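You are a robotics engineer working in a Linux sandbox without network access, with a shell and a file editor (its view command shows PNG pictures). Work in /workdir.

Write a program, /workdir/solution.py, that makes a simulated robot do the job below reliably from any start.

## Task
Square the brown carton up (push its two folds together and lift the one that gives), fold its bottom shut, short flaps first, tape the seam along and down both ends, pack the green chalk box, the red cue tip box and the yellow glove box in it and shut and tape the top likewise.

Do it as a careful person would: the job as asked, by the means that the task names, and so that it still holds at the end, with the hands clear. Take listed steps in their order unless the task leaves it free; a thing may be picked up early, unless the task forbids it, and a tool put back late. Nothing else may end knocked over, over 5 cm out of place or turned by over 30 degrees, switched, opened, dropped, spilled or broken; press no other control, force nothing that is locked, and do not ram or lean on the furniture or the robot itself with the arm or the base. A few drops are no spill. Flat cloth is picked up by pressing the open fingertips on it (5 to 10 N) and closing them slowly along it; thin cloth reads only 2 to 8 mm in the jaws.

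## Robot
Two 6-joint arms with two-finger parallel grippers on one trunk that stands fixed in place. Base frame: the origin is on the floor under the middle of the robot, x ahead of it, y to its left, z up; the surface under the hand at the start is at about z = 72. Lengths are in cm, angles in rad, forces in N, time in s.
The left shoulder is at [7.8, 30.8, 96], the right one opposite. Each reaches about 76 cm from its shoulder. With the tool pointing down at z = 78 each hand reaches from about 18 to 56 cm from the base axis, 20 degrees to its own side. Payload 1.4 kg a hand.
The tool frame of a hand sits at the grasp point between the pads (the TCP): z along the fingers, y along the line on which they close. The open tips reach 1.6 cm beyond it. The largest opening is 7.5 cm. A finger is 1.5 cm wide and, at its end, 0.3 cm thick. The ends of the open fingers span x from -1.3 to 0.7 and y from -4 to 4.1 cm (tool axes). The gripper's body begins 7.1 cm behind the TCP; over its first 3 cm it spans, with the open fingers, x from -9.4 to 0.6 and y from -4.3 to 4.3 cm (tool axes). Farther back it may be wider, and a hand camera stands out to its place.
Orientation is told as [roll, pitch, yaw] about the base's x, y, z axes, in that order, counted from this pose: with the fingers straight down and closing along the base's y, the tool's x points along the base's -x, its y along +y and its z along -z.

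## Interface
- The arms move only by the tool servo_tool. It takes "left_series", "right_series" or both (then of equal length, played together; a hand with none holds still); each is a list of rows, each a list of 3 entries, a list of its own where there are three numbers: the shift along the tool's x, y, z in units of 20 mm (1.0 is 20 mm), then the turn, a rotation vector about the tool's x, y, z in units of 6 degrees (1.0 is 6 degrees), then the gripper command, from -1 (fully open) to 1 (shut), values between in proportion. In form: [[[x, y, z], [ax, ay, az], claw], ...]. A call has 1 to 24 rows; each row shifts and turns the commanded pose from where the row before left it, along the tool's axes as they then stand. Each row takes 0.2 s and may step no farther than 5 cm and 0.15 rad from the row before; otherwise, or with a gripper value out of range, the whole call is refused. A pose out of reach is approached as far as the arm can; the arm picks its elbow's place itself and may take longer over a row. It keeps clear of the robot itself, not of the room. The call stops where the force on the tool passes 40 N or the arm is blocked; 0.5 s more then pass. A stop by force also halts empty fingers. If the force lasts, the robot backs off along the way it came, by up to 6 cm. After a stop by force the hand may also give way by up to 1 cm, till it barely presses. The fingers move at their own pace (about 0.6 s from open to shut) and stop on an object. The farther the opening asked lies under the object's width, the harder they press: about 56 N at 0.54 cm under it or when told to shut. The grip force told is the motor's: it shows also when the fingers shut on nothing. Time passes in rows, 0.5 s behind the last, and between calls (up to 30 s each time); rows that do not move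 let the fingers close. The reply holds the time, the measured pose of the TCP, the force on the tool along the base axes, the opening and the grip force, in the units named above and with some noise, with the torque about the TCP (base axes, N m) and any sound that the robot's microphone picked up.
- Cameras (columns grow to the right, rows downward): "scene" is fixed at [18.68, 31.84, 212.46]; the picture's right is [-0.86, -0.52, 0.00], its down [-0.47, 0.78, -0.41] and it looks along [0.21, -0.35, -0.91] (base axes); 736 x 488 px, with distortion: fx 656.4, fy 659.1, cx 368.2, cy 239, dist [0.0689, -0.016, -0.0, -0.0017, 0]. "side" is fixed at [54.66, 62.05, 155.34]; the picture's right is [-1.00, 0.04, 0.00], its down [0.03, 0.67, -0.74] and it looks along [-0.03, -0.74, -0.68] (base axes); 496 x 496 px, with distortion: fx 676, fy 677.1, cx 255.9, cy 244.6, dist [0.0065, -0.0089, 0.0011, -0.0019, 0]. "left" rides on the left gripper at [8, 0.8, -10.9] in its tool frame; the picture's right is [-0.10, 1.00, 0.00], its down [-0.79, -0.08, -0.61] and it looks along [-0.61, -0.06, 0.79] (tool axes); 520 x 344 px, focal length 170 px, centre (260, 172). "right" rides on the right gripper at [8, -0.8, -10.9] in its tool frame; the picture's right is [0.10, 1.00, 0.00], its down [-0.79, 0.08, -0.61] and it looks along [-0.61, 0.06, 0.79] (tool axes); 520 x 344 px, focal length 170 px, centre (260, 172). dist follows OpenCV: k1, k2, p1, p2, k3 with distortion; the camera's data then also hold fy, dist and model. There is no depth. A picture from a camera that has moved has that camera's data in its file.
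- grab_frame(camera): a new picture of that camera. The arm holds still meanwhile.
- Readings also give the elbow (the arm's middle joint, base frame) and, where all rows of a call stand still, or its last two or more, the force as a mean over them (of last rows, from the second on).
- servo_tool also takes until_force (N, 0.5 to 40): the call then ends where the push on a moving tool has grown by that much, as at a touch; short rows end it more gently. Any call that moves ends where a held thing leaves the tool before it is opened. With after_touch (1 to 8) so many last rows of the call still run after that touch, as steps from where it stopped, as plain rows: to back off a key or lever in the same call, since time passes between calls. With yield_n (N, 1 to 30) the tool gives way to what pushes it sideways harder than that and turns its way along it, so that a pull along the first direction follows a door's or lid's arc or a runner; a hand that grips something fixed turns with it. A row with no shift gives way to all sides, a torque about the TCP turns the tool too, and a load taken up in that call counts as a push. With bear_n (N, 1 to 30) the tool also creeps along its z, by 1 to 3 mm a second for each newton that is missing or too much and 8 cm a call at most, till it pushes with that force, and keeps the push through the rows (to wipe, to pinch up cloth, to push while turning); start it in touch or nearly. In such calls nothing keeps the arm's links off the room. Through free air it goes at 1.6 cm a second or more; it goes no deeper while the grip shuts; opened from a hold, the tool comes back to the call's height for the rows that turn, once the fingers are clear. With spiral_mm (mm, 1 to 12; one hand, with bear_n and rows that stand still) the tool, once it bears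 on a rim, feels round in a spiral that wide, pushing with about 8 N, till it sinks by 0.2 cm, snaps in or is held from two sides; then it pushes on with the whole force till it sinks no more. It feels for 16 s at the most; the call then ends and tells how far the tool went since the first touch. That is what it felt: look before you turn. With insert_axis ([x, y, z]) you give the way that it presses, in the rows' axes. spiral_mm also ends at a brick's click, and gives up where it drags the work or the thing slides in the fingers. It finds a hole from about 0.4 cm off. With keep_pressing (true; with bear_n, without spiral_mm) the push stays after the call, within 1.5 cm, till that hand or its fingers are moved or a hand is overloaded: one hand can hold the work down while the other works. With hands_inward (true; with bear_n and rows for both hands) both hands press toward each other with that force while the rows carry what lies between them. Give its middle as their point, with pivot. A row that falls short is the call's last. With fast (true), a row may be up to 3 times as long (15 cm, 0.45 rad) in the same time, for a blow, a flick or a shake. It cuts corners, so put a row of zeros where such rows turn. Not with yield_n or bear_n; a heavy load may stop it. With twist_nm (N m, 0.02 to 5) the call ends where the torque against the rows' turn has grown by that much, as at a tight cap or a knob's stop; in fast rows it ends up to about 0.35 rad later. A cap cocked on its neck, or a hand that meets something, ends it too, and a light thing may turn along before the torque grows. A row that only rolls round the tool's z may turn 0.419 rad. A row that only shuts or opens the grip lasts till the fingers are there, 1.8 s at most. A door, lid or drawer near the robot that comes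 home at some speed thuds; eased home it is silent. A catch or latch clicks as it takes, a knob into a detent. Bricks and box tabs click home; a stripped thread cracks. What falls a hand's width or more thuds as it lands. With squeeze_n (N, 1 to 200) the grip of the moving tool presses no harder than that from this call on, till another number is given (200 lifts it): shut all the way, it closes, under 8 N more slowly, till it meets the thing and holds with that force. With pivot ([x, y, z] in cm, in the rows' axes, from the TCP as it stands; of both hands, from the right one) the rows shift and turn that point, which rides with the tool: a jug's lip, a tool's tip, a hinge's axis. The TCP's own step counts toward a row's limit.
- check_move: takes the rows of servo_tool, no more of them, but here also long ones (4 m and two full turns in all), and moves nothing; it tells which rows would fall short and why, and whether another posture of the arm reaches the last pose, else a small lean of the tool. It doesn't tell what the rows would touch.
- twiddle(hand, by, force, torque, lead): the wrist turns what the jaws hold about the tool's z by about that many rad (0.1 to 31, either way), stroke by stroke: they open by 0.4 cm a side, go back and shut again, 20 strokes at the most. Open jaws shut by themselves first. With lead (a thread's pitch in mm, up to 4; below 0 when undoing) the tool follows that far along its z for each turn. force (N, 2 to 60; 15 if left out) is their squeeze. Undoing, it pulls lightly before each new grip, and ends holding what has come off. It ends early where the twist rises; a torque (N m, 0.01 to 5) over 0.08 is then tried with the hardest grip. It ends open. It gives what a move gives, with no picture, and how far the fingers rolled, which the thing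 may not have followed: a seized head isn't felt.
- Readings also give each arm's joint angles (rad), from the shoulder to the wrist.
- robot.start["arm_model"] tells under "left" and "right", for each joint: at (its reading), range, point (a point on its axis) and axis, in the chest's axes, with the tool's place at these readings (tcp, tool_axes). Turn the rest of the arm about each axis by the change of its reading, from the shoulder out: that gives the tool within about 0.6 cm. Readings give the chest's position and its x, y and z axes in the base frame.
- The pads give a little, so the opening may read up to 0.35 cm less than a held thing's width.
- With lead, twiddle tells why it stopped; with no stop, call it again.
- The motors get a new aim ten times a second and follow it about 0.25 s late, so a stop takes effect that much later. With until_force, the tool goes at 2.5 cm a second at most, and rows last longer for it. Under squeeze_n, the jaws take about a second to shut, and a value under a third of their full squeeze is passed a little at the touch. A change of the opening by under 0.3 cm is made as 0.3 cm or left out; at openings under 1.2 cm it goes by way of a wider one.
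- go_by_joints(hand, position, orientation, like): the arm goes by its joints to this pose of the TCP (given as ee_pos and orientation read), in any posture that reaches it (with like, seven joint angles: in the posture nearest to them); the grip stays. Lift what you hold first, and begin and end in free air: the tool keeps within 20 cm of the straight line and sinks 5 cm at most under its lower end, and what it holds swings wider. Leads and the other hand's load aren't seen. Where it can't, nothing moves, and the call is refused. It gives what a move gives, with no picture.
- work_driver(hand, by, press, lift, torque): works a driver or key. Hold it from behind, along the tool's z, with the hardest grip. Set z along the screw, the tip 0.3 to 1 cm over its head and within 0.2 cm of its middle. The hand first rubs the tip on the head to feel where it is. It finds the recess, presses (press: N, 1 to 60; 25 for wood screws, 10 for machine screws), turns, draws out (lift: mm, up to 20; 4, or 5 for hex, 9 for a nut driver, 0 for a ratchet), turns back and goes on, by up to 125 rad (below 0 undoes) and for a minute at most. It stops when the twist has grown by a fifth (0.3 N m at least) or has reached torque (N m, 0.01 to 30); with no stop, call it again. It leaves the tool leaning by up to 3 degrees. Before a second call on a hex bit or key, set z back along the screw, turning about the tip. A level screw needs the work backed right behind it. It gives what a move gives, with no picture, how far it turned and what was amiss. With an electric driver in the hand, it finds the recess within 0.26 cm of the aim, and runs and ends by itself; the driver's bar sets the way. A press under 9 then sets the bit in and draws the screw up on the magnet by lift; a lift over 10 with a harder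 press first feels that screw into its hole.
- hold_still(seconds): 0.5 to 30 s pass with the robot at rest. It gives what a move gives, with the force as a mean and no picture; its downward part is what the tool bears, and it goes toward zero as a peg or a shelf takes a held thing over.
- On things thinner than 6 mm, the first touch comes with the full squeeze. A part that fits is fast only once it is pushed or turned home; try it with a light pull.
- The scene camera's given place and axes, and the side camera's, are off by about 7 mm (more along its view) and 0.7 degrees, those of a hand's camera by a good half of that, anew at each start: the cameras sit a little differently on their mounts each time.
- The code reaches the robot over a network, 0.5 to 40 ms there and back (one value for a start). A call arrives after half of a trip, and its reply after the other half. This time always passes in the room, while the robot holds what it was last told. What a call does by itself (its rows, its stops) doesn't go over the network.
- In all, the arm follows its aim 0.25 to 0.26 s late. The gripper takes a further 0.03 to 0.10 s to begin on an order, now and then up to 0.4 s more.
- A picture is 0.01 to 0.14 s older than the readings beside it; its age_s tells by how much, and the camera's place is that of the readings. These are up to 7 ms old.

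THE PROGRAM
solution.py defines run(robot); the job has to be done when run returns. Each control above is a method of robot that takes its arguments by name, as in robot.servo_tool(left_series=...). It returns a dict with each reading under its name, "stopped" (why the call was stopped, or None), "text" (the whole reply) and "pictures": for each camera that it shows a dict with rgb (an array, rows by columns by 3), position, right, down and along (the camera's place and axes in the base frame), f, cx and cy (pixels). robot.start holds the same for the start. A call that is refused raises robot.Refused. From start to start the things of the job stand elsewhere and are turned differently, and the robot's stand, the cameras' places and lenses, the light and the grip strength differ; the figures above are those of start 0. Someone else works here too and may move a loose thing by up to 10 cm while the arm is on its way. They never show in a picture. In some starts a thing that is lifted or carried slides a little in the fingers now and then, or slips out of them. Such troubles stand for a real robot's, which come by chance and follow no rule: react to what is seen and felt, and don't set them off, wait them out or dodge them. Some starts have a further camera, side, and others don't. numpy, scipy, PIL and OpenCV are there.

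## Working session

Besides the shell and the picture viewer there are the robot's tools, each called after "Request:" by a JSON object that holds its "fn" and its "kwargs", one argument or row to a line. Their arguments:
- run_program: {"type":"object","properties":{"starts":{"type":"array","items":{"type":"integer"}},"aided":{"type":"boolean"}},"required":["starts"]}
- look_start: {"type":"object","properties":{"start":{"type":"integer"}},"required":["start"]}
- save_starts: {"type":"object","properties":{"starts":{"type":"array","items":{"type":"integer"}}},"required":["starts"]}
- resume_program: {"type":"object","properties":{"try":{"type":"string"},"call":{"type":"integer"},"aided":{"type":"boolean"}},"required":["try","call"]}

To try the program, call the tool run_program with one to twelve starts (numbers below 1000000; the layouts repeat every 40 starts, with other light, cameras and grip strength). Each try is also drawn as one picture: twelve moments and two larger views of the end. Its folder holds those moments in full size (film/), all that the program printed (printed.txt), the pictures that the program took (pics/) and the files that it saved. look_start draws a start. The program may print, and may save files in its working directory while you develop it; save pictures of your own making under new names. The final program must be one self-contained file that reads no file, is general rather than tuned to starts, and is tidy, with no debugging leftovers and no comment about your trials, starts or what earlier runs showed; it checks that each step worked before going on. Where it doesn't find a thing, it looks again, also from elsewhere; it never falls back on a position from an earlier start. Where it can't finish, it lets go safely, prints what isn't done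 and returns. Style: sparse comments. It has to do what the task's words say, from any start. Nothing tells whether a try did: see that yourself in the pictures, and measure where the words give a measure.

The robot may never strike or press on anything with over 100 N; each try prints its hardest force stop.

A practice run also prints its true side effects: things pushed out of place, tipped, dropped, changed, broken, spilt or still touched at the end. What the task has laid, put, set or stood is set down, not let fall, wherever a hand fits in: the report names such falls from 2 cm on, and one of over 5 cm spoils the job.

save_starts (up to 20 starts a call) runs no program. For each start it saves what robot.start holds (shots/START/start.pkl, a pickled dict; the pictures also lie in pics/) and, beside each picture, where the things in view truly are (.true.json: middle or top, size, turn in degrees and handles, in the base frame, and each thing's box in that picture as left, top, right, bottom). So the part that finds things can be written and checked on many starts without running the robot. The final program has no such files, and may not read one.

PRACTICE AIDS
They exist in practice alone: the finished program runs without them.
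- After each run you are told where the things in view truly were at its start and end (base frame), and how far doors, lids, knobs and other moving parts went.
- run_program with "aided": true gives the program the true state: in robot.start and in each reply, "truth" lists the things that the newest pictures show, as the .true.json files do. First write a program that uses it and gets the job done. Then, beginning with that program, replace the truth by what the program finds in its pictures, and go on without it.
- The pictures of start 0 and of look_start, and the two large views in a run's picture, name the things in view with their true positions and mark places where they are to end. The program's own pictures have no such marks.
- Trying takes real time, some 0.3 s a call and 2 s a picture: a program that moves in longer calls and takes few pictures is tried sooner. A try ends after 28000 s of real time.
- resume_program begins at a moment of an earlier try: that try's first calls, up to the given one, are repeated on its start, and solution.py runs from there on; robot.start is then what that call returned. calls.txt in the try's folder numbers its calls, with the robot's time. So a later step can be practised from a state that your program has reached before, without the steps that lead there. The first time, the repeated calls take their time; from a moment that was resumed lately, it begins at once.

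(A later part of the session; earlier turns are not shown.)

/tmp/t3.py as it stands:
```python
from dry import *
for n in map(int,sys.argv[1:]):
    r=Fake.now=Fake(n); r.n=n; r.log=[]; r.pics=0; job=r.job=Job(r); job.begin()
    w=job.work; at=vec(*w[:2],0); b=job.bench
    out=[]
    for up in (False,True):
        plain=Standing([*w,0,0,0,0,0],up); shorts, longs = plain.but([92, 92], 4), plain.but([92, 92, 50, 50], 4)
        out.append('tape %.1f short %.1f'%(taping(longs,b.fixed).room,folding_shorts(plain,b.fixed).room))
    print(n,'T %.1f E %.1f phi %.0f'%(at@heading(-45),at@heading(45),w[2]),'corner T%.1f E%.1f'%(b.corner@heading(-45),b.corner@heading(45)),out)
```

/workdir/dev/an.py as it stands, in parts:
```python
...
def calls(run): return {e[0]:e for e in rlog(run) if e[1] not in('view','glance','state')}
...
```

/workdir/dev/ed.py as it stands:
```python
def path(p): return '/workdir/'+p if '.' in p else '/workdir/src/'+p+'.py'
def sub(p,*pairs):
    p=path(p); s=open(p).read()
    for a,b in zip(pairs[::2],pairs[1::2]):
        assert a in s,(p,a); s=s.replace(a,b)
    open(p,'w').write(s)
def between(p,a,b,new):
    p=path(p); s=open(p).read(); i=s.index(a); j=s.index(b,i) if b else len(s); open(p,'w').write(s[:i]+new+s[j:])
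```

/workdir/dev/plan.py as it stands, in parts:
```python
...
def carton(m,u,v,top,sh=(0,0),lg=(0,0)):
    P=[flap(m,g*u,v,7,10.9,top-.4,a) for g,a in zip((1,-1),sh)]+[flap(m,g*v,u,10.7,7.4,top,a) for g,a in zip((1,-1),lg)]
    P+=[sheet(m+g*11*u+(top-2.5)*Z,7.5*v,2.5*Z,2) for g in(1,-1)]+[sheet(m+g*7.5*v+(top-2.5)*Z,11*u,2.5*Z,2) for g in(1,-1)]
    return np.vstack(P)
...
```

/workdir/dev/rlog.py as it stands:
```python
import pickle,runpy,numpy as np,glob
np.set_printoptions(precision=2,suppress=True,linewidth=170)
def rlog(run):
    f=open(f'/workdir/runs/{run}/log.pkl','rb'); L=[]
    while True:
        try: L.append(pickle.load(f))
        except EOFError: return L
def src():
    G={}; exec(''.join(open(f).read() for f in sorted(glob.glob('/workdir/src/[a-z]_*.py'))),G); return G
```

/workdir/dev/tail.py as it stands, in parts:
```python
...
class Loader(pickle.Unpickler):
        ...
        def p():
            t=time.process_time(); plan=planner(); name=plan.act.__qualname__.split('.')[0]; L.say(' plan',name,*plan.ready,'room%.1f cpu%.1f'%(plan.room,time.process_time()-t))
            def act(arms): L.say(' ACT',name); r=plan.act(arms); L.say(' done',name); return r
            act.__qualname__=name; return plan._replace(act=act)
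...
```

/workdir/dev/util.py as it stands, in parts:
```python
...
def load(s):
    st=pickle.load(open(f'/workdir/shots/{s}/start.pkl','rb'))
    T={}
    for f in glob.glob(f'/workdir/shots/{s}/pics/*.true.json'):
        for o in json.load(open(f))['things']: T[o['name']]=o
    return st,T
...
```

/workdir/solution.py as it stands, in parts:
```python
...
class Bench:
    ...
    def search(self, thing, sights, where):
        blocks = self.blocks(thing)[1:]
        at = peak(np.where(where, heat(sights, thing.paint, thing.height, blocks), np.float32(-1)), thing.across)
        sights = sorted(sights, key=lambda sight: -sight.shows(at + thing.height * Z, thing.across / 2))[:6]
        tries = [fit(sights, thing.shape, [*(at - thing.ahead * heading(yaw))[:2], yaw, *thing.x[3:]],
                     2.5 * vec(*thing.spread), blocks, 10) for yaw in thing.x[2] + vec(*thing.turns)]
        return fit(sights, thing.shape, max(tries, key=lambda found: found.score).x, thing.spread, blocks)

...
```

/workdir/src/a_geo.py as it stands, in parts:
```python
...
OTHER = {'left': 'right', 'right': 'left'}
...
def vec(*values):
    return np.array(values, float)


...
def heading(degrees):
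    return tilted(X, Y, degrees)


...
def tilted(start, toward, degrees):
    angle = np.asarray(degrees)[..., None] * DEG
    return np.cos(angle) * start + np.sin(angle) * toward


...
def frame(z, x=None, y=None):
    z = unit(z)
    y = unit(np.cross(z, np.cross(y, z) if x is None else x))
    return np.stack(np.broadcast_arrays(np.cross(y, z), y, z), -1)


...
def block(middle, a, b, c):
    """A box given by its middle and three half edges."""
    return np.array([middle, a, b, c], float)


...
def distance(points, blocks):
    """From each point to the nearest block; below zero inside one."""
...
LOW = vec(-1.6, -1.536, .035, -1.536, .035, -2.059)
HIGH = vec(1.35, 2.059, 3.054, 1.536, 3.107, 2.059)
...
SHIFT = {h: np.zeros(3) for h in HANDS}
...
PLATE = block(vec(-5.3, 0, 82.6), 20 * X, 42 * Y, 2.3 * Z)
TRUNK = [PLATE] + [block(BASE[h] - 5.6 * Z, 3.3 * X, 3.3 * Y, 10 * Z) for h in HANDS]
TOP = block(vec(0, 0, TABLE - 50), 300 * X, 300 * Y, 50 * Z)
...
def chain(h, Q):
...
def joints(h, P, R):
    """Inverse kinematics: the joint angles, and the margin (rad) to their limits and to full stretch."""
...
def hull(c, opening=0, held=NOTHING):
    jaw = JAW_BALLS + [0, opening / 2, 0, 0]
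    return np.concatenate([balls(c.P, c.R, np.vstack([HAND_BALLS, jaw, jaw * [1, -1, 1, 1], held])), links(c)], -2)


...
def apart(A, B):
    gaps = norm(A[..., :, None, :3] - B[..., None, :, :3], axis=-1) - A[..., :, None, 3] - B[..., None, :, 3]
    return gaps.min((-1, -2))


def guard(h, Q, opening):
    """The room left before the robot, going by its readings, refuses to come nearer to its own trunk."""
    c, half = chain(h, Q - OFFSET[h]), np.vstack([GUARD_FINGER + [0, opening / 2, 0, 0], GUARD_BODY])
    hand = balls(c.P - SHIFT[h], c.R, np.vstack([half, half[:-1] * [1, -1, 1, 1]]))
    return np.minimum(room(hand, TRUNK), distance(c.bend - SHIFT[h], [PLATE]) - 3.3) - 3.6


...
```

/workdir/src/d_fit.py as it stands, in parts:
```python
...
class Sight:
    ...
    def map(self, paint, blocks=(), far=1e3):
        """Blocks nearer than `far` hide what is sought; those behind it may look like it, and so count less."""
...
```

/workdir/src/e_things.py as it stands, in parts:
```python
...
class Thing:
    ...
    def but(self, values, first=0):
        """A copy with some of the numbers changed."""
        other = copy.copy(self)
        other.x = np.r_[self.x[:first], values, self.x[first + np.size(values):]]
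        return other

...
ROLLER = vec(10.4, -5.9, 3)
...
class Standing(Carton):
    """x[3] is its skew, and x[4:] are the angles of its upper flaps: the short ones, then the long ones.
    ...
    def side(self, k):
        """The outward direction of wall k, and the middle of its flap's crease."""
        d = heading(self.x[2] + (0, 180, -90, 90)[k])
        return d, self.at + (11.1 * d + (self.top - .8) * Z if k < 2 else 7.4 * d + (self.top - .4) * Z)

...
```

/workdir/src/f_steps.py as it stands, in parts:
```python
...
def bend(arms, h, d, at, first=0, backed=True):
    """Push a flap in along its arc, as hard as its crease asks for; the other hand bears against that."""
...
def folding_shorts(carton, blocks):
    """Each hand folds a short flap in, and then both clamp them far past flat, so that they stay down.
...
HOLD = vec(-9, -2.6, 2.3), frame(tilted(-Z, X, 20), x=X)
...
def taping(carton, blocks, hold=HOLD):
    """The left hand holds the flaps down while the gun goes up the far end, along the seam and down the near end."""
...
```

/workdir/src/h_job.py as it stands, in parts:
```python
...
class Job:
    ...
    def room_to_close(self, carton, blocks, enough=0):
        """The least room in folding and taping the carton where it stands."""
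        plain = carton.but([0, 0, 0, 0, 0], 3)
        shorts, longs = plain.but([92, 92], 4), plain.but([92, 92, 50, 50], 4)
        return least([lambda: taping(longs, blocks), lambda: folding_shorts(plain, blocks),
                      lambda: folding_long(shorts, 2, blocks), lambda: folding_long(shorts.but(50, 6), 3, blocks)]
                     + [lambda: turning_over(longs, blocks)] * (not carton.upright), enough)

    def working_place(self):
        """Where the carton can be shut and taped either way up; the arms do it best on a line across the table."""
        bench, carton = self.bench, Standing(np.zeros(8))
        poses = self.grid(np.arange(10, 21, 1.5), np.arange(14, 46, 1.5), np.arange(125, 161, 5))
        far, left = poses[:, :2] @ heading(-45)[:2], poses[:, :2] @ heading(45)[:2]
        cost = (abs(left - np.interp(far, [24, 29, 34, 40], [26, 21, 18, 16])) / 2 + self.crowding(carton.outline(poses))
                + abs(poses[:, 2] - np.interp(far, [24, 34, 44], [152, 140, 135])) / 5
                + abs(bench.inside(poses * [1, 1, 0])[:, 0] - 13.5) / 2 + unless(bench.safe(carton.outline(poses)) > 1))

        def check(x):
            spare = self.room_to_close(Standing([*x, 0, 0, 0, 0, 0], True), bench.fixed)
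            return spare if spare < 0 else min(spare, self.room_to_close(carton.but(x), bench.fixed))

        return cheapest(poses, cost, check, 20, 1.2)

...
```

```bash
cd /workdir; cat > /tmp/t4.py <<'E'
from rlog import src
import numpy as np
G=src(); globals().update(G)
np.set_printoptions(precision=2,suppress=True,linewidth=200)
path = ((-15, 1, 84), (-14.5, -3.3, 84), (-12.5, 1.6, 84), (-5, 1.6, 78), (0, 1.6, 68), (4, 1.6, 60), (9, 1.6, 50),(13, 1, 46), (12.6, -3, 46), (12.6, -3, 64), (15.5, -3, 64))
for T,E,phi in ((24,26,150),(36,29,140)):
    at=T*heading(-45)+E*heading(45); carton=Standing([*at[:2],phi,0,92,92,50,50]); hold=HOLD
    u, v, top = carton.side(0)[0], carton.side(2)[0], carton.at + carton.top * Z
    roller = (ROLLER - hold[0]) @ hold[1]
    for along,up,pitch in path[::2]+path[7:8]:
        point, R = top + along * u + up * Z, frame(-v, x=tilted(-u, -Z, pitch)) @ hold[1]
        P=point-R@roller; Q,m=joints('right',P,R); print(along,up,pitch,P,R[:,2],Q,'%.2f'%m)
print(LOW,HIGH)
E
dev/py /tmp/t4.py
```

```text
-15 1 84 [ 49.78  -6.11 110.74] [ 0.5   0.8  -0.34] [ 0.33  0.15  1.6   0.26  0.94 -0.38] 0.90
-12.5 1.6 84 [ 47.62  -4.86 111.34] [ 0.5   0.8  -0.34] [ 0.38  0.09  1.65  0.25  0.98 -0.35] 0.95
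0 1.6 68 [ 32.06   4.12 110.92] [ 0.58  0.75 -0.32] [ 0.98 -0.22  2.    0.11  1.64 -0.38] 0.37
9 1.6 50 [ 19.3   11.49 108.68] [ 0.66  0.7  -0.26] [ 1.55 -0.06  2.01 -0.03  2.27 -0.5 ] -0.20
12.6 -3 46 [ 15.18  13.87 103.35] [ 0.68  0.7  -0.25] [ 1.68  0.11  2.07 -0.23  2.41 -0.51] -0.33
15.5 -3 64 [ 17.49  12.54 105.98] [ 0.6   0.74 -0.31] [ 1.55 -0.04  2.04 -0.04  2.19 -0.24] -0.20
13 1 46 [ 14.83  14.07 107.35] [ 0.68  0.7  -0.25] [ 1.69  0.07  1.94 -0.06  2.42 -0.51] -0.34
-15 1 84 [ 58.86 -14.86 110.74] [ 0.63  0.7  -0.34] [ 0.12  0.37  1.32  0.33  0.9  -0.4 ] 0.87
-12.5 1.6 84 [ 56.95 -13.25 111.34] [ 0.63  0.7  -0.34] [ 0.16  0.3   1.39  0.31  0.94 -0.38] 0.91
0 1.6 68 [ 43.19  -1.71 110.92] [ 0.7   0.64 -0.32] [ 0.67 -0.08  1.89  0.09  1.5  -0.43] 0.68
9 1.6 50 [ 31.9    7.76 108.68] [ 0.77  0.58 -0.26] [ 1.2  -0.03  1.99 -0.09  2.11 -0.57] 0.15
12.6 -3 46 [ 28.25  10.82 103.35] [ 0.79  0.57 -0.25] [ 1.34  0.11  2.09 -0.3   2.26 -0.59] 0.01
15.5 -3 64 [ 30.3    9.11 105.98] [ 0.72  0.62 -0.31] [ 1.2  -0.02  2.03 -0.09  2.04 -0.32] 0.15
13 1 46 [ 27.95  11.08 107.35] [ 0.79  0.57 -0.25] [ 1.35  0.07  1.96 -0.13  2.27 -0.58] -0.00
[-1.6  -1.54  0.04 -1.54  0.04 -2.06] [1.35 2.06 3.05 1.54 3.11 2.06]
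```

```bash
cd /workdir; dev/py - <<'E'
import util,numpy as np
st,T=util.load(0)
for h in ('left','right'):
    print(h,[(np.round(j['range'],2).tolist()) for j in st['arm_model'][h]['joints']] if 'joints' in st['arm_model'][h] else str(st['arm_model'][h])[:600])
E
grep -rn "1\.35" dev/*.py | head -5; grep -n "HOLD *=" -r dev/*.py runs/*/solution.py 2>/dev/null | cut -c1-150 | tail -5; ls runs/090_start11 | head -20 | tr '\n' ' '
```

```text
left {'at': [-0.41033, 0.45466, 0.0, 1.4495, 1.22156, 1.57394, -0.39479], 'range': [[-2.58309, 3.01942], [-1.53589, 2.05949], [0.0, 0.0], [0.03491, 3.05433], [-1.53589, 1.53589], [0.03491, 3.10669], [-2.05949, 2.05949]], 'point': [[6.0, 30.0, -4.09], [7.83, 30.8, 0.0], [7.83, 30.8, 0.0], [18.47, 35.42, 23.72], [41.5, 45.44, 21.37], [45.22, 47.07, 14.03], [41.65, 45.52, 10.44]], 'axis': [[0.0, 0.0, -1.0], [-0.399, 0.917, 0.0], [0.0, 0.0, 0.0], [-0.399, 0.917, 0.0], [-0.399, 0.917, 0.0], [0.9169, 0.3989, 0.0158], [-0.0133, -0.0091, 0.9999]], 'slides': [False, False, False, False, False, False, False]
right {'at': [0.13073, 0.35954, 0.0, 1.59907, 1.18124, 1.55963, 0.12619], 'range': [[-2.58309, 3.01942], [-1.53589, 2.05949], [0.0, 0.0], [0.03491, 3.05433], [-1.53589, 1.53589], [0.03491, 3.10669], [-2.05949, 2.05949]], 'point': [[6.0, -30.0, -4.09], [7.98, -29.74, 0.0], [7.98, -29.74, 0.0], [17.19, -28.53, 24.71], [41.93, -25.27, 21.0], [45.86, -24.76, 13.61], [41.94, -25.23, 10.07]], 'axis': [[0.0, 0.0, 1.0], [-0.1304, 0.9915, 0.0], [0.0, 0.0, 0.0], [-0.1304, 0.9915, 0.0], [-0.1304, 0.9915, 0.0], [-0.9915, -0.1304, -0.0017], [0.0002, 0.0113, -0.9999]], 'slides': [False, False, False, False, False
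dev/cap.py:3:TOUR={'left':[[.21,-.35,2.18,.69,.85,-1.83],[.31,.71,.62,1.42,.96,-1.59],[.74,-.03,1.65,1.06,1.61,-1.8],[1.1,-.55,2.46,.4,2.14,-1.68],[.4,-.05,1.74,.76,1.26,.23],[.51,.72,.58,1.35,1.24,-.08],[.12,.48,1.13,1.41,.8,1.74],[.33,-.47,2.37,.36,1.07,1.66],[1.04,-.6,2.5,.19,1.72,1.39],[.15,.28,1.3,1.18,1.33,-.3],[.05,0,1.65,1.15,1,-.2]],
dev/cap.py:4:'right':[[.19,-.09,1.63,1.09,1.33,-.15],[1.05,-.56,2.17,.99,2.1,-.2],[.95,-.4,1.98,1.4,2.12,1.71],[.1,.23,1.27,1.41,1.56,1.88],[-.56,-.05,1.85,1.32,.7,1.82],[-.6,-.2,1.7,1.5,1.6,1.5],[-.5,.05,1.45,1.5,1.6,-1.5],[.13,.43,1.09,1.36,1.5,-1.88],[.71,-.46,2.12,.91,1.95,-1.86],[-.57,-.5,2.1,1.19,.88,-1.77],[-.35,-.1,1.72,1.35,.95,-.7]]}
runs/088_start10/solution.py:1400:HOLD = vec(-9, -2.6, 2.3), frame(tilted(-Z, X, 20), x=X)
runs/089_start10/solution.py:1415:HOLD = vec(-9, -2.6, 2.3), frame(tilted(-Z, X, 20), x=X)
runs/090_start11/solution.py:1422:HOLD = vec(-9, -2.6, 2.3), frame(tilted(-Z, X, 20), x=X)
runs/091_start11/solution.py:1425:HOLD = vec(-9, -2.6, 2.3), frame(tilted(-Z, X, 20), x=X)
runs/092_start11/solution.py:1425:HOLD = vec(-9, -2.6, 2.3), frame(tilted(-Z, X, 20), x=X)
calls.txt ck0315.pkl ck0320.pkl ck0349.pkl ck0364.pkl ck0378.pkl ck0403.pkl ck0423.pkl ck0432.pkl ck0481.pkl ck0504.pkl film film.png log.pkl pics printed.txt solution.py trace.txt 
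```

```bash
cd /workdir; grep -H "^HIGH" runs/*/solution.py | awk -F: '{split($1,a,"/"); print substr(a[2],1,3), $2}' | uniq -f1 | cut -c1-120; dev/py - <<'E'
import glob,pickle,numpy as np,re
best=[]
for f in sorted(glob.glob('/workdir/runs/0*/calls.txt')):
    pass
import os
for f in sorted(glob.glob('/workdir/runs/0[7-9]*/trace.txt')):
    for l in open(f):
        if 'would meet' in l: best.append((f.split('/')[3],re.search(r'would meet[^\'"]{0,70}',l)[0]))
from collections import Counter
for k,v in Counter(best).items(): print(k,v)
E
```

```text
070 HIGH = vec(3.019, 2.059, 3.054, 1.536, 3.107, 2.059)
075 HIGH = vec(1.35, 2.059, 3.054, 1.536, 3.107, 2.059)
('072_start13', 'would meet the robot') 3
('072_start2', 'would meet the robot') 10
('072_start3', 'would meet the robot') 13
('075_start13', 'would meet the robot') 4
('076_start13', 'would meet the robot') 1
('076_start3', 'would meet the robot') 4
('076_start6', 'would meet the robot') 10
('076_start9', 'would meet the robot') 2
('078_start13', 'would meet the robot') 26
('079_start3', 'would meet the robot') 13
('081_start11', 'would meet the robot') 5
('081_start3', 'would meet the robot') 4
('081_start3', 'would meet the other arm; short by 1.8 cm and 0.035 rad)') 1
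('081_start3', 'would meet the other arm; short by 1.0 cm and 0.017 rad)') 1
('081_start3', 'would meet the other arm; short by 3.8 cm and 0.07 rad)') 1
('081_start3', 'would meet the other arm; short by 0.7 cm and 0.0 rad)') 1
('090_start11', 'would meet the other arm; short by 0.3 cm and 0.0 rad)') 1
('090_start11', 'would meet the other arm; short by 1.2 cm and 0.0 rad)') 2
('090_start11', 'would meet the other arm; short by 0.7 cm and 0.017 rad)') 1
('090_start11', 'would meet the other arm; short by 0.8 cm and 0.017 rad)') 3
('090_start11', 'would meet the other arm; short by 1.7 cm and 0.017 rad)') 1
('090_start11', 'would meet the other arm; short by 1.7 cm and 0.017 rad) @ play:437 < play:2276 ') 1
('090_start11', 'would meet the other arm; short by 1.5 cm and 0.035 rad)') 2
('090_start11', 'would meet the other arm; short by 2.1 cm and 0.017 rad)') 1
('090_start11', 'would meet the other arm; short by 0.8 cm and 0.0 rad)') 1
('090_start11', 'would meet the other arm; short by 1.9 cm and 0.0 rad)') 1
('090_start11', 'would meet the other arm; short by 1.9 cm and 0.0 rad) @ play:437 < play:2276 < ') 1
('090_start11', 'would meet the other arm; short by 0.7 cm and 0.0 rad)') 1
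('090_start11', 'would meet the other arm; short by 0.7 cm and 0.035 rad)') 1
('090_start11', 'would meet the other arm; short by 1.5 cm and 0.035 rad) @ play:437 < play:2276 ') 1
('090_start11', 'would meet the other arm; short by 0.6 cm and 0.035 rad)') 1
('092_start11', 'would meet the other arm; short by 0.4 cm and 0.017 rad)') 1
('092_start11', 'would meet the other arm; short by 2.2 cm and 0.105 rad)') 1
('092_start11', 'would meet the other arm; short by 1.4 cm and 0.07 rad)') 1
('092_start11', 'would meet the other arm; short by 1.5 cm and 0.07 rad)') 1
('092_start11', 'would meet the other arm; short by 0.8 cm and 0.035 rad)') 1
('092_start11', 'would meet the other arm; short by 1.9 cm and 0.035 rad)') 1
```

```bash
cd /workdir; cat dev/rlog.py | head -30; dev/py - <<'E'
import pickle,numpy as np,glob
from rlog import *
G=src(); globals().update(G)
np.set_printoptions(precision=2,suppress=True,linewidth=200)
for run in ('072_start2','072_start3','072_start13'):
    L=rlog(run); seen=[]
    for e in L:
        r=e[-1] if isinstance(e,(tuple,list)) else e
        if not isinstance(r,dict): continue
        ks=[k for k in r if 'out of reach' in k]
        for k in ks:
            if 'the robot' in str(r[k]):
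                h='left' if 'left' in k else 'right'; q=np.delete(r[h+'_joint angles'],2)
                if all(norm(q-s)>.3 for s in seen):
                    seen.append(q); c=chain(h,q); print(run,h,q,'P',c.P.round(0),'elb',c.elbow.round(0),'bend',c.bend.round(0),'guard %.1f'%guard(h,q,r[h+'_opening']))
E
```

```text
import pickle,runpy,numpy as np,glob
np.set_printoptions(precision=2,suppress=True,linewidth=170)
def rlog(run):
    f=open(f'/workdir/runs/{run}/log.pkl','rb'); L=[]
    while True:
        try: L.append(pickle.load(f))
        except EOFError: return L
def src():
    G={}; exec(''.join(open(f).read() for f in sorted(glob.glob('/workdir/src/[a-z]_*.py'))),G); return G
072_start2 left [-0.54  0.51  3.04 -1.    0.5   1.31] P [28. 24. 84.] elb [ 19.  38. 119.] bend [15. 35. 94.] guard -0.8
072_start2 right [ 0.42  0.33  2.72 -0.08  1.39  1.53] P [ 24. -14.  74.] elb [ 16. -26. 121.] bend [ 23. -22.  97.] guard 0.4
072_start3 left [ 1.71  0.59  1.24  1.19  2.36 -0.66] P [ 14. -12. 100.] elb [  4.  13. 118.] bend [  0. -12. 117.] guard 3.8
072_start3 right [-0.55  0.57  2.41  0.43  1.29  0.26] P [ 22. -33.  74.] elb [ 20. -38. 118.] bend [ 28. -44.  95.] guard 0.3
072_start3 right [-0.66  0.49  2.3   0.79  1.25  0.12] P [ 21. -34.  79.] elb [ 17. -39. 119.] bend [ 28. -47.  98.] guard 1.9
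072_start3 left [1.71 0.64 1.07 1.24 2.35 0.21] P [ 11. -14.  99.] elb [  4.  12. 117.] bend [  0. -12. 120.] guard 2.5
072_start13 right [-0.3   0.65  2.43  0.46  1.18  0.33] P [ 21. -26.  74.] elb [ 23. -35. 117.] bend [ 30. -38.  93.] guard 0.5
```

```bash
cd /workdir; ls runs/090_start11/film | head -20 | tr '\n' ' '; dev/py - <<'E'
import pickle,numpy as np,glob
from rlog import *
G=src(); globals().update(G)
for run in ('072_start3',):
    L=rlog(run); n=0
    for i,e in enumerate(L):
        r=e[-1] if isinstance(e,(tuple,list)) else e
        if not isinstance(r,dict): continue
        ks=[k for k in r if 'out of reach' in k]
        for k in ks:
            h='left' if 'left' in k else 'right'; q=np.delete(r[h+'_joint angles'],2)
            if q[0]>1.3 and n<6:
                n+=1; o=OTHER[h]; qo=np.delete(r[o+'_joint angles'],2); c=chain(h,q)
                print(i,q,r[k][:110],'apart %.1f'%apart(hull(c),hull(chain(o,qo))),'cam',(c.P+c.R@vec(8,0,-11)).round(0),'cuff',c.cuff.round(0))
E
```

```text
00_0s.png 01_57s.png 02_116s.png 03_192s.png 04_309s.png 05_441s.png 06_605s.png 07_651s.png 08_699s.png 09_749s.png 10_809s.png 11_885s.png 88 [ 1.71  0.59  1.24  1.19  2.36 -0.66] row 12 (row 12: the arm would meet the robot's body; short by 1.0 cm and 0.017 rad) apart 9.8 cam [ 11.  -4. 110.] cuff [  0. -12. 110.]
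89 [ 1.71  0.59  1.24  1.19  2.37 -0.66] row 1 (row 1: the arm would meet the robot's body; short by 0.4 cm and 0.017 rad) apart 9.9 cam [ 11.  -4. 110.] cuff [ -0. -12. 110.]
90 [ 1.71  0.59  1.24  1.19  2.37 -0.65] row 1 (row 1: the arm would meet the robot's body; short by 0.3 cm and 0.0 rad) apart 9.9 cam [ 11.  -4. 110.] cuff [ -0. -12. 110.]
93 [ 1.71  0.59  1.18  1.24  2.37 -0.65] row 2 (row 2: the arm would meet the robot's body; short by 1.0 cm and 0.0 rad) apart 9.6 cam [ 11.  -4. 112.] cuff [  0. -13. 111.]
175 [1.71 0.64 1.07 1.24 2.35 0.21] row 18 (row 18: the arm would meet the robot's body; short by 0.4 cm and 0.035 rad) apart 9.7 cam [  4.  -3. 104.] cuff [ -0. -14. 113.]
176 [1.71 0.64 1.08 1.24 2.35 0.2 ] row 1 (row 1: the arm would meet the robot's body; short by 1.6 cm and 0.122 rad) apart 9.9 cam [  4.  -3. 104.] cuff [ -0. -14. 112.]
```

View /workdir/runs/090_start11/film.png

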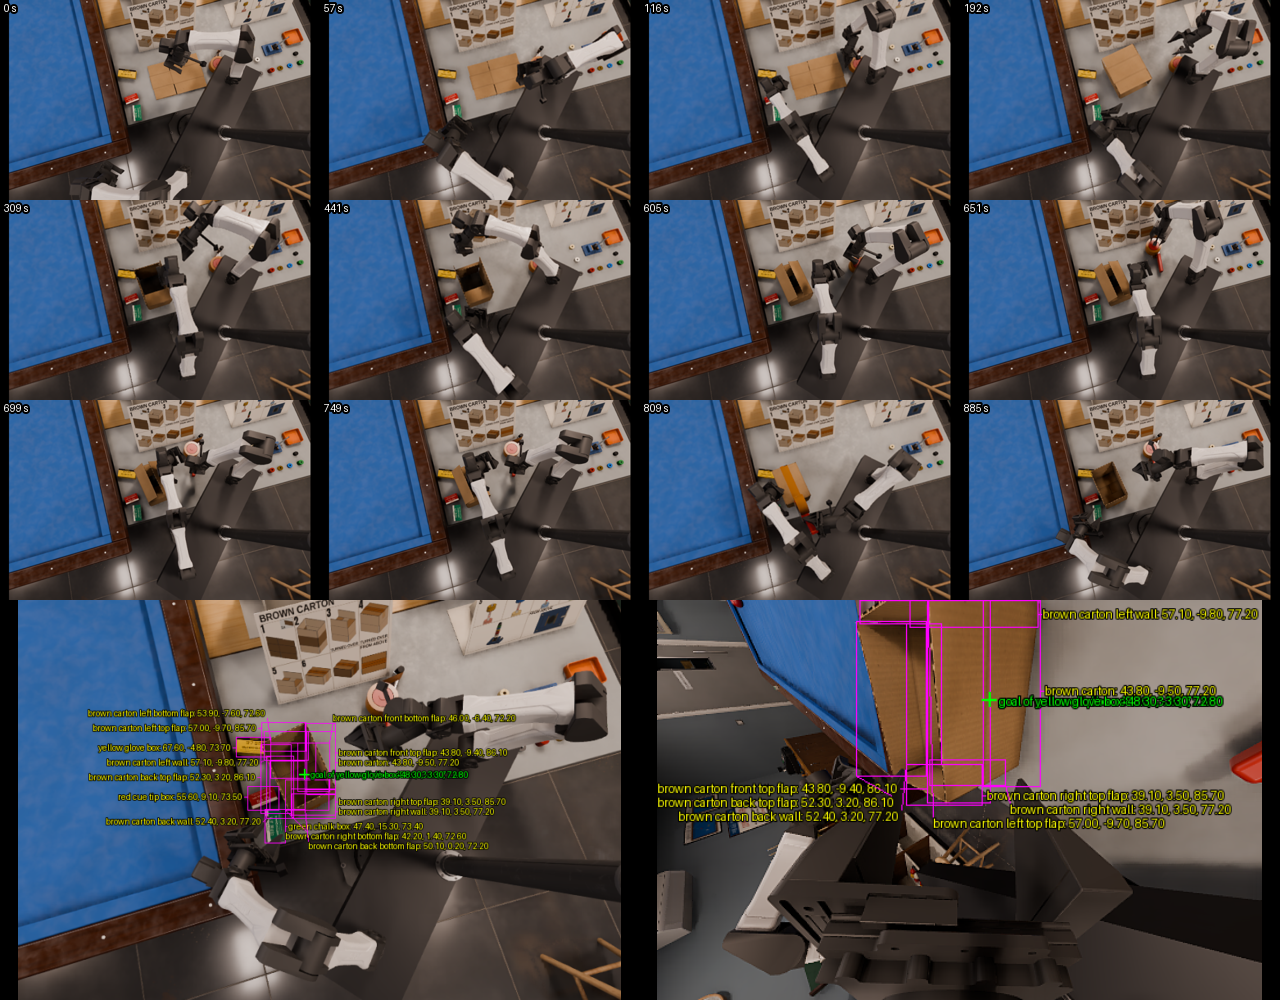

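```bash
cd /workdir; dev/py - <<'E'
import util,numpy as np,cv2
st,T=util.load(11); p=st['pictures']['scene']
A=np.array([p['right'],p['down'],p['along']]); u,v=525,323
d=np.array([(u-p['cx'])/p['f'],(v-p['cy'])/p['f'],1])@A; o=np.array(p['position']); print(o+d*(85-o[2])/d[2])
E
dev/py - <<'E'
from ed import *
sub('a_geo',"HIGH = vec(1.35,","HIGH = vec(1.64,",
"TRUNK = [PLATE] + [","MAST = block(vec(-8, 0, 135), 2.5 * X, 2.5 * Y, 50 * Z)\nTRUNK = [PLATE, MAST] + [")
E
cat > /tmp/t5.py <<'E'
from rlog import src
import numpy as np,sys
G=src(); globals().update(G)
for T in map(float,sys.argv[1:]):
  print('T',T)
  for E in range(14,42,4):
    row=[]
    for phi in range(125,161,7):
        at=T*heading(-45)+E*heading(45); r=[]
        for up in (False,True):
            plain=Standing([*at[:2],phi,0,0,0,0,0],up); shorts, longs = plain.but([92, 92], 4), plain.but([92, 92, 50, 50], 4)
            r.append((taping(longs,[TOP]).room,folding_shorts(plain,[TOP]).room))
        r=np.min(r,0); row.append('%4.1f/%4.1f'%tuple(np.maximum(r,-9)))
    print('  E',E,'  '.join(row),flush=True)
E
(dev/py /tmp/t5.py 22 28 > /tmp/m1.txt &  dev/py /tmp/t5.py 34 41 > /tmp/m2.txt; wait); echo phi 125 132 139 146 153 160; cat /tmp/m1.txt /tmp/m2.txt
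```

```text
[-4.26638442  0.94889767 85.        ]
phi 125 132 139 146 153 160
T 22.0
  E 14 -4.5/-1.9  -8.7/-1.5  -9.0/-1.4  -9.0/-1.9  -9.0/-3.2  -9.0/-4.5
  E 18 -0.7/ 0.9  -1.3/ 0.3  -4.0/-4.5  -7.3/-1.5  -9.0/-1.4  -9.0/-2.2
  E 22 -3.4/ 1.0  -0.6/ 1.0  -1.0/ 0.6  -1.5/ 0.6  -2.8/-1.6  -3.7/-1.5
  E 26 -4.6/ 1.9  -2.9/ 1.5  -0.3/ 1.6  -0.6/ 0.9  -0.9/ 0.6  -1.1/ 0.6
  E 30 -4.9/ 2.6  -4.7/ 2.2  -2.3/ 2.6   0.1/ 1.9  -0.1/ 1.2  -0.2/ 0.7
  E 34 -5.4/ 2.6  -4.8/ 2.6  -4.2/ 2.2  -2.0/ 1.2   0.6/-0.2   0.5/-4.0
  E 38 -5.5/ 3.0  -5.2/ 2.2  -4.4/ 0.9  -3.5/-2.2  -1.1/-2.9   0.5/-3.2
T 28.0
  E 14 -0.6/ 1.2  -1.3/ 0.7  -2.7/ 0.4  -3.4/-2.7  -5.8/-1.5  -7.9/-2.2
  E 18  0.1/ 1.5  -0.4/ 1.2  -1.0/ 1.0  -1.5/ 0.6  -2.1/ 0.6  -2.6/ 0.3
  E 22 -1.9/ 2.5   0.3/ 2.7  -0.1/ 1.6  -0.5/ 1.5  -0.8/ 0.9  -1.1/ 0.7
  E 26 -3.1/ 2.7  -0.9/ 2.6   0.7/ 3.0   0.4/ 2.2   0.2/ 1.2   0.1/ 1.2
  E 30 -4.2/ 3.0  -2.5/ 3.0  -0.2/ 2.2   1.2/ 1.2   1.1/ 0.6   1.2/-3.8
  E 34 -4.9/ 3.0  -3.8/ 2.2  -1.9/ 1.2   0.3/-0.2   1.8/-4.0   1.6/-4.0
  E 38 -5.8/ 2.2  -5.1/ 1.2  -3.1/-2.2  -1.4/-2.9   0.8/-2.9  -2.1/-3.6
T 34.0
  E 14  0.4/ 2.8  -0.2/ 1.6  -0.9/ 1.6  -1.6/ 0.9  -2.4/ 0.6  -3.2/ 0.6
  E 18  0.3/ 2.9   0.7/ 3.0   0.2/ 2.6  -0.3/ 1.9  -0.7/ 1.5  -1.0/ 1.0
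  E 22 -1.2/ 2.6   1.5/ 2.5   1.2/ 2.4   0.9/ 2.2   0.7/ 1.2   0.7/ 1.2
  E 26 -2.0/ 3.0   0.2/ 3.0   1.9/ 2.2   1.8/ 1.2   1.7/ 0.6   1.9/-3.8
  E 30 -4.4/ 3.0  -2.4/ 2.2   0.0/ 1.2   2.4/-0.2   2.6/-4.0   1.3/-4.0
  E 34 -5.0/ 2.2  -3.9/ 1.2  -1.4/-0.2   2.0/-2.9   1.1/-2.9  -1.9/-2.2
  E 38 -5.4/ 0.9  -4.2/-2.2  -2.8/-2.9   0.5/-3.0  -2.4/-3.7  -5.4/-3.6
T 41.0
  E 14  1.4/ 3.0   1.6/ 2.1   1.0/ 2.2   0.5/ 1.2   0.1/ 1.2  -0.2/ 1.2
  E 18  1.1/ 3.0   2.3/ 2.2   2.2/ 2.2   2.0/ 1.2   1.1/ 1.2   0.3/-0.2
  E 22 -0.6/ 3.0   1.4/ 2.2   3.0/ 1.2   3.0/ 1.2   2.0/-2.2   0.9/-1.5
  E 26 -0.6/ 2.2   0.5/ 1.2   2.8/ 0.8   2.7/-2.2   2.0/-2.2  -1.2/-1.5
  E 30 -2.8/ 2.0  -0.4/ 0.5   0.9/-3.8   2.3/-2.9  -0.7/-1.9  -3.9/-3.0
  E 34 -4.9/ 0.0  -2.2/-3.8   0.1/-3.8  -0.6/-3.4  -3.7/-2.4  -6.8/-6.0
  E 38 -5.3/-3.8  -1.8/-3.8  -1.0/-4.5  -3.8/-4.0  -6.9/-5.1  -9.0/-9.0
```

```bash
cd /workdir; dev/py - <<'E'
from ed import *
sub('a_geo',"MAST = block(vec(-8, 0, 135), 2.5 * X, 2.5 * Y, 50 * Z)","MAST = block(vec(-5.3, 0, 135), 2 * X, 2 * Y, 50 * Z)",
"distance(c.bend - SHIFT[h], [PLATE]) - 3.3","distance(c.bend - SHIFT[h], [PLATE, MAST]) - 3.3")
sub('h_job',"np.interp(far, [24, 29, 34, 40], [26, 21, 18, 16])) / 2","np.interp(far, [22, 28, 34, 41], [31, 28, 24, 19.5])) / 2",
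"np.interp(far, [24, 34, 44], [152, 140, 135])) / 5","np.interp(far, [22, 34, 44], [150, 140, 135])) / 5",
"""            spare = self.room_to_close(Standing([*x, 0, 0, 0, 0, 0], True), bench.fixed)
            return spare if spare < 0 else min(spare, self.room_to_close(carton.but(x), bench.fixed))
""","""            return min(self.room_to_close(Standing([*x, 0, 0, 0, 0, 0], upright), bench.fixed, -2) for upright in (False, True))
""")
E
(dev/py /tmp/t3.py 11 3 8 2 37 36 & dev/py /tmp/t3.py 4 13 19 22 24 39; wait) 2>&1 | cut -c1-160; cat runs/092_start11/printed.txt | head -40 | cut -c1-200
```

```text
11 T 32.9 E 24.3 phi 140 corner T15.0 E53.0 ['tape 1.3 short 2.2', 'tape 1.3 short 2.8']
3 T 25.0 E 32.5 phi 150 corner T12.2 E48.2 ['tape 1.0 short 0.9', 'tape 1.0 short 1.9']
8 T 32.8 E 15.2 phi 125 corner T12.2 E53.2 ['tape 0.5 short 3.0', 'tape 0.3 short 2.8']
2 T 29.9 E 26.4 phi 145 corner T6.7 E65.9 ['tape 0.9 short 2.2', 'tape 0.9 short 3.0']
37 T 32.4 E 24.8 phi 140 corner T11.3 E60.9 ['tape 1.3 short 2.2', 'tape 1.3 short 2.8']
36 T 37.7 E 20.3 phi 140 corner T22.6 E43.5 ['tape 1.7 short 2.2', 'tape 1.7 short 3.0']
4 T 35.9 E 13.5 phi 125 corner T15.6 E50.1 ['tape 0.7 short 3.0', 'tape 0.7 short 2.9']
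13 T 26.7 E 28.0 phi 145 corner T7.6 E55.1 ['tape 0.6 short 2.2', 'tape 0.4 short 3.0']
19 T 30.5 E 26.4 phi 155 corner T10.2 E54.0 ['tape 0.9 short 1.2', 'tape 0.9 short 1.2']
22 T 35.1 E 23.2 phi 140 corner T16.0 E49.1 ['tape 1.6 short 2.2', 'tape 1.6 short 3.0']
24 T 31.0 E 26.8 phi 145 corner T9.6 E61.2 ['tape 1.2 short 2.2', 'tape 1.2 short 1.9']
39 T 31.5 E 26.2 phi 140 corner T10.6 E65.5 ['tape 1.4 short 2.2', 'tape 1.4 short 3.0']
l0 a0 tip 3.4 box 3.0 z-0.3
l12 a0 tip 2.8 box 2.4 z-0.3
l12 a45 tip 3.7 box 3.4 z-0.3
12 90 left hand: left hand out of reach, approached as far as the arm can: row 1 (row 
12 135 left hand out of reach, approached as far as the arm can: row 1 (row 1: the arm 
l12 a180 tip 3.5 box 3.0 z-0.3
l25 a0 tip 2.6 box 2.4 z-0.3
l25 a45 tip 3.1 box 2.9 z-0.3
l25 a90 tip 2.7 box 2.2 z-0.5
l25 a135 tip 3.9 box 3.8 z-0.6
l25 a180 tip 3.0 box 2.7 z-0.4
l42 a0 tip 3.0 box 2.8 z-0.3
l42 a45 tip 2.5 box 2.1 z-0.5
l42 a90 tip 2.8 box 2.4 z-0.5
l42 a135 tip 3.3 box 3.3 z-0.5
l42 a180 tip 3.0 box 2.9 z-0.6
l58 a0 tip 3.2 box 0.0 z-0.3
l58 a45 tip 3.4 box 0.5 z-0.3
l58 a90 tip 3.3 box 2.2 z-0.4
l58 a135 tip 2.9 box 2.6 z-0.5
58 180 no room
END t276
```

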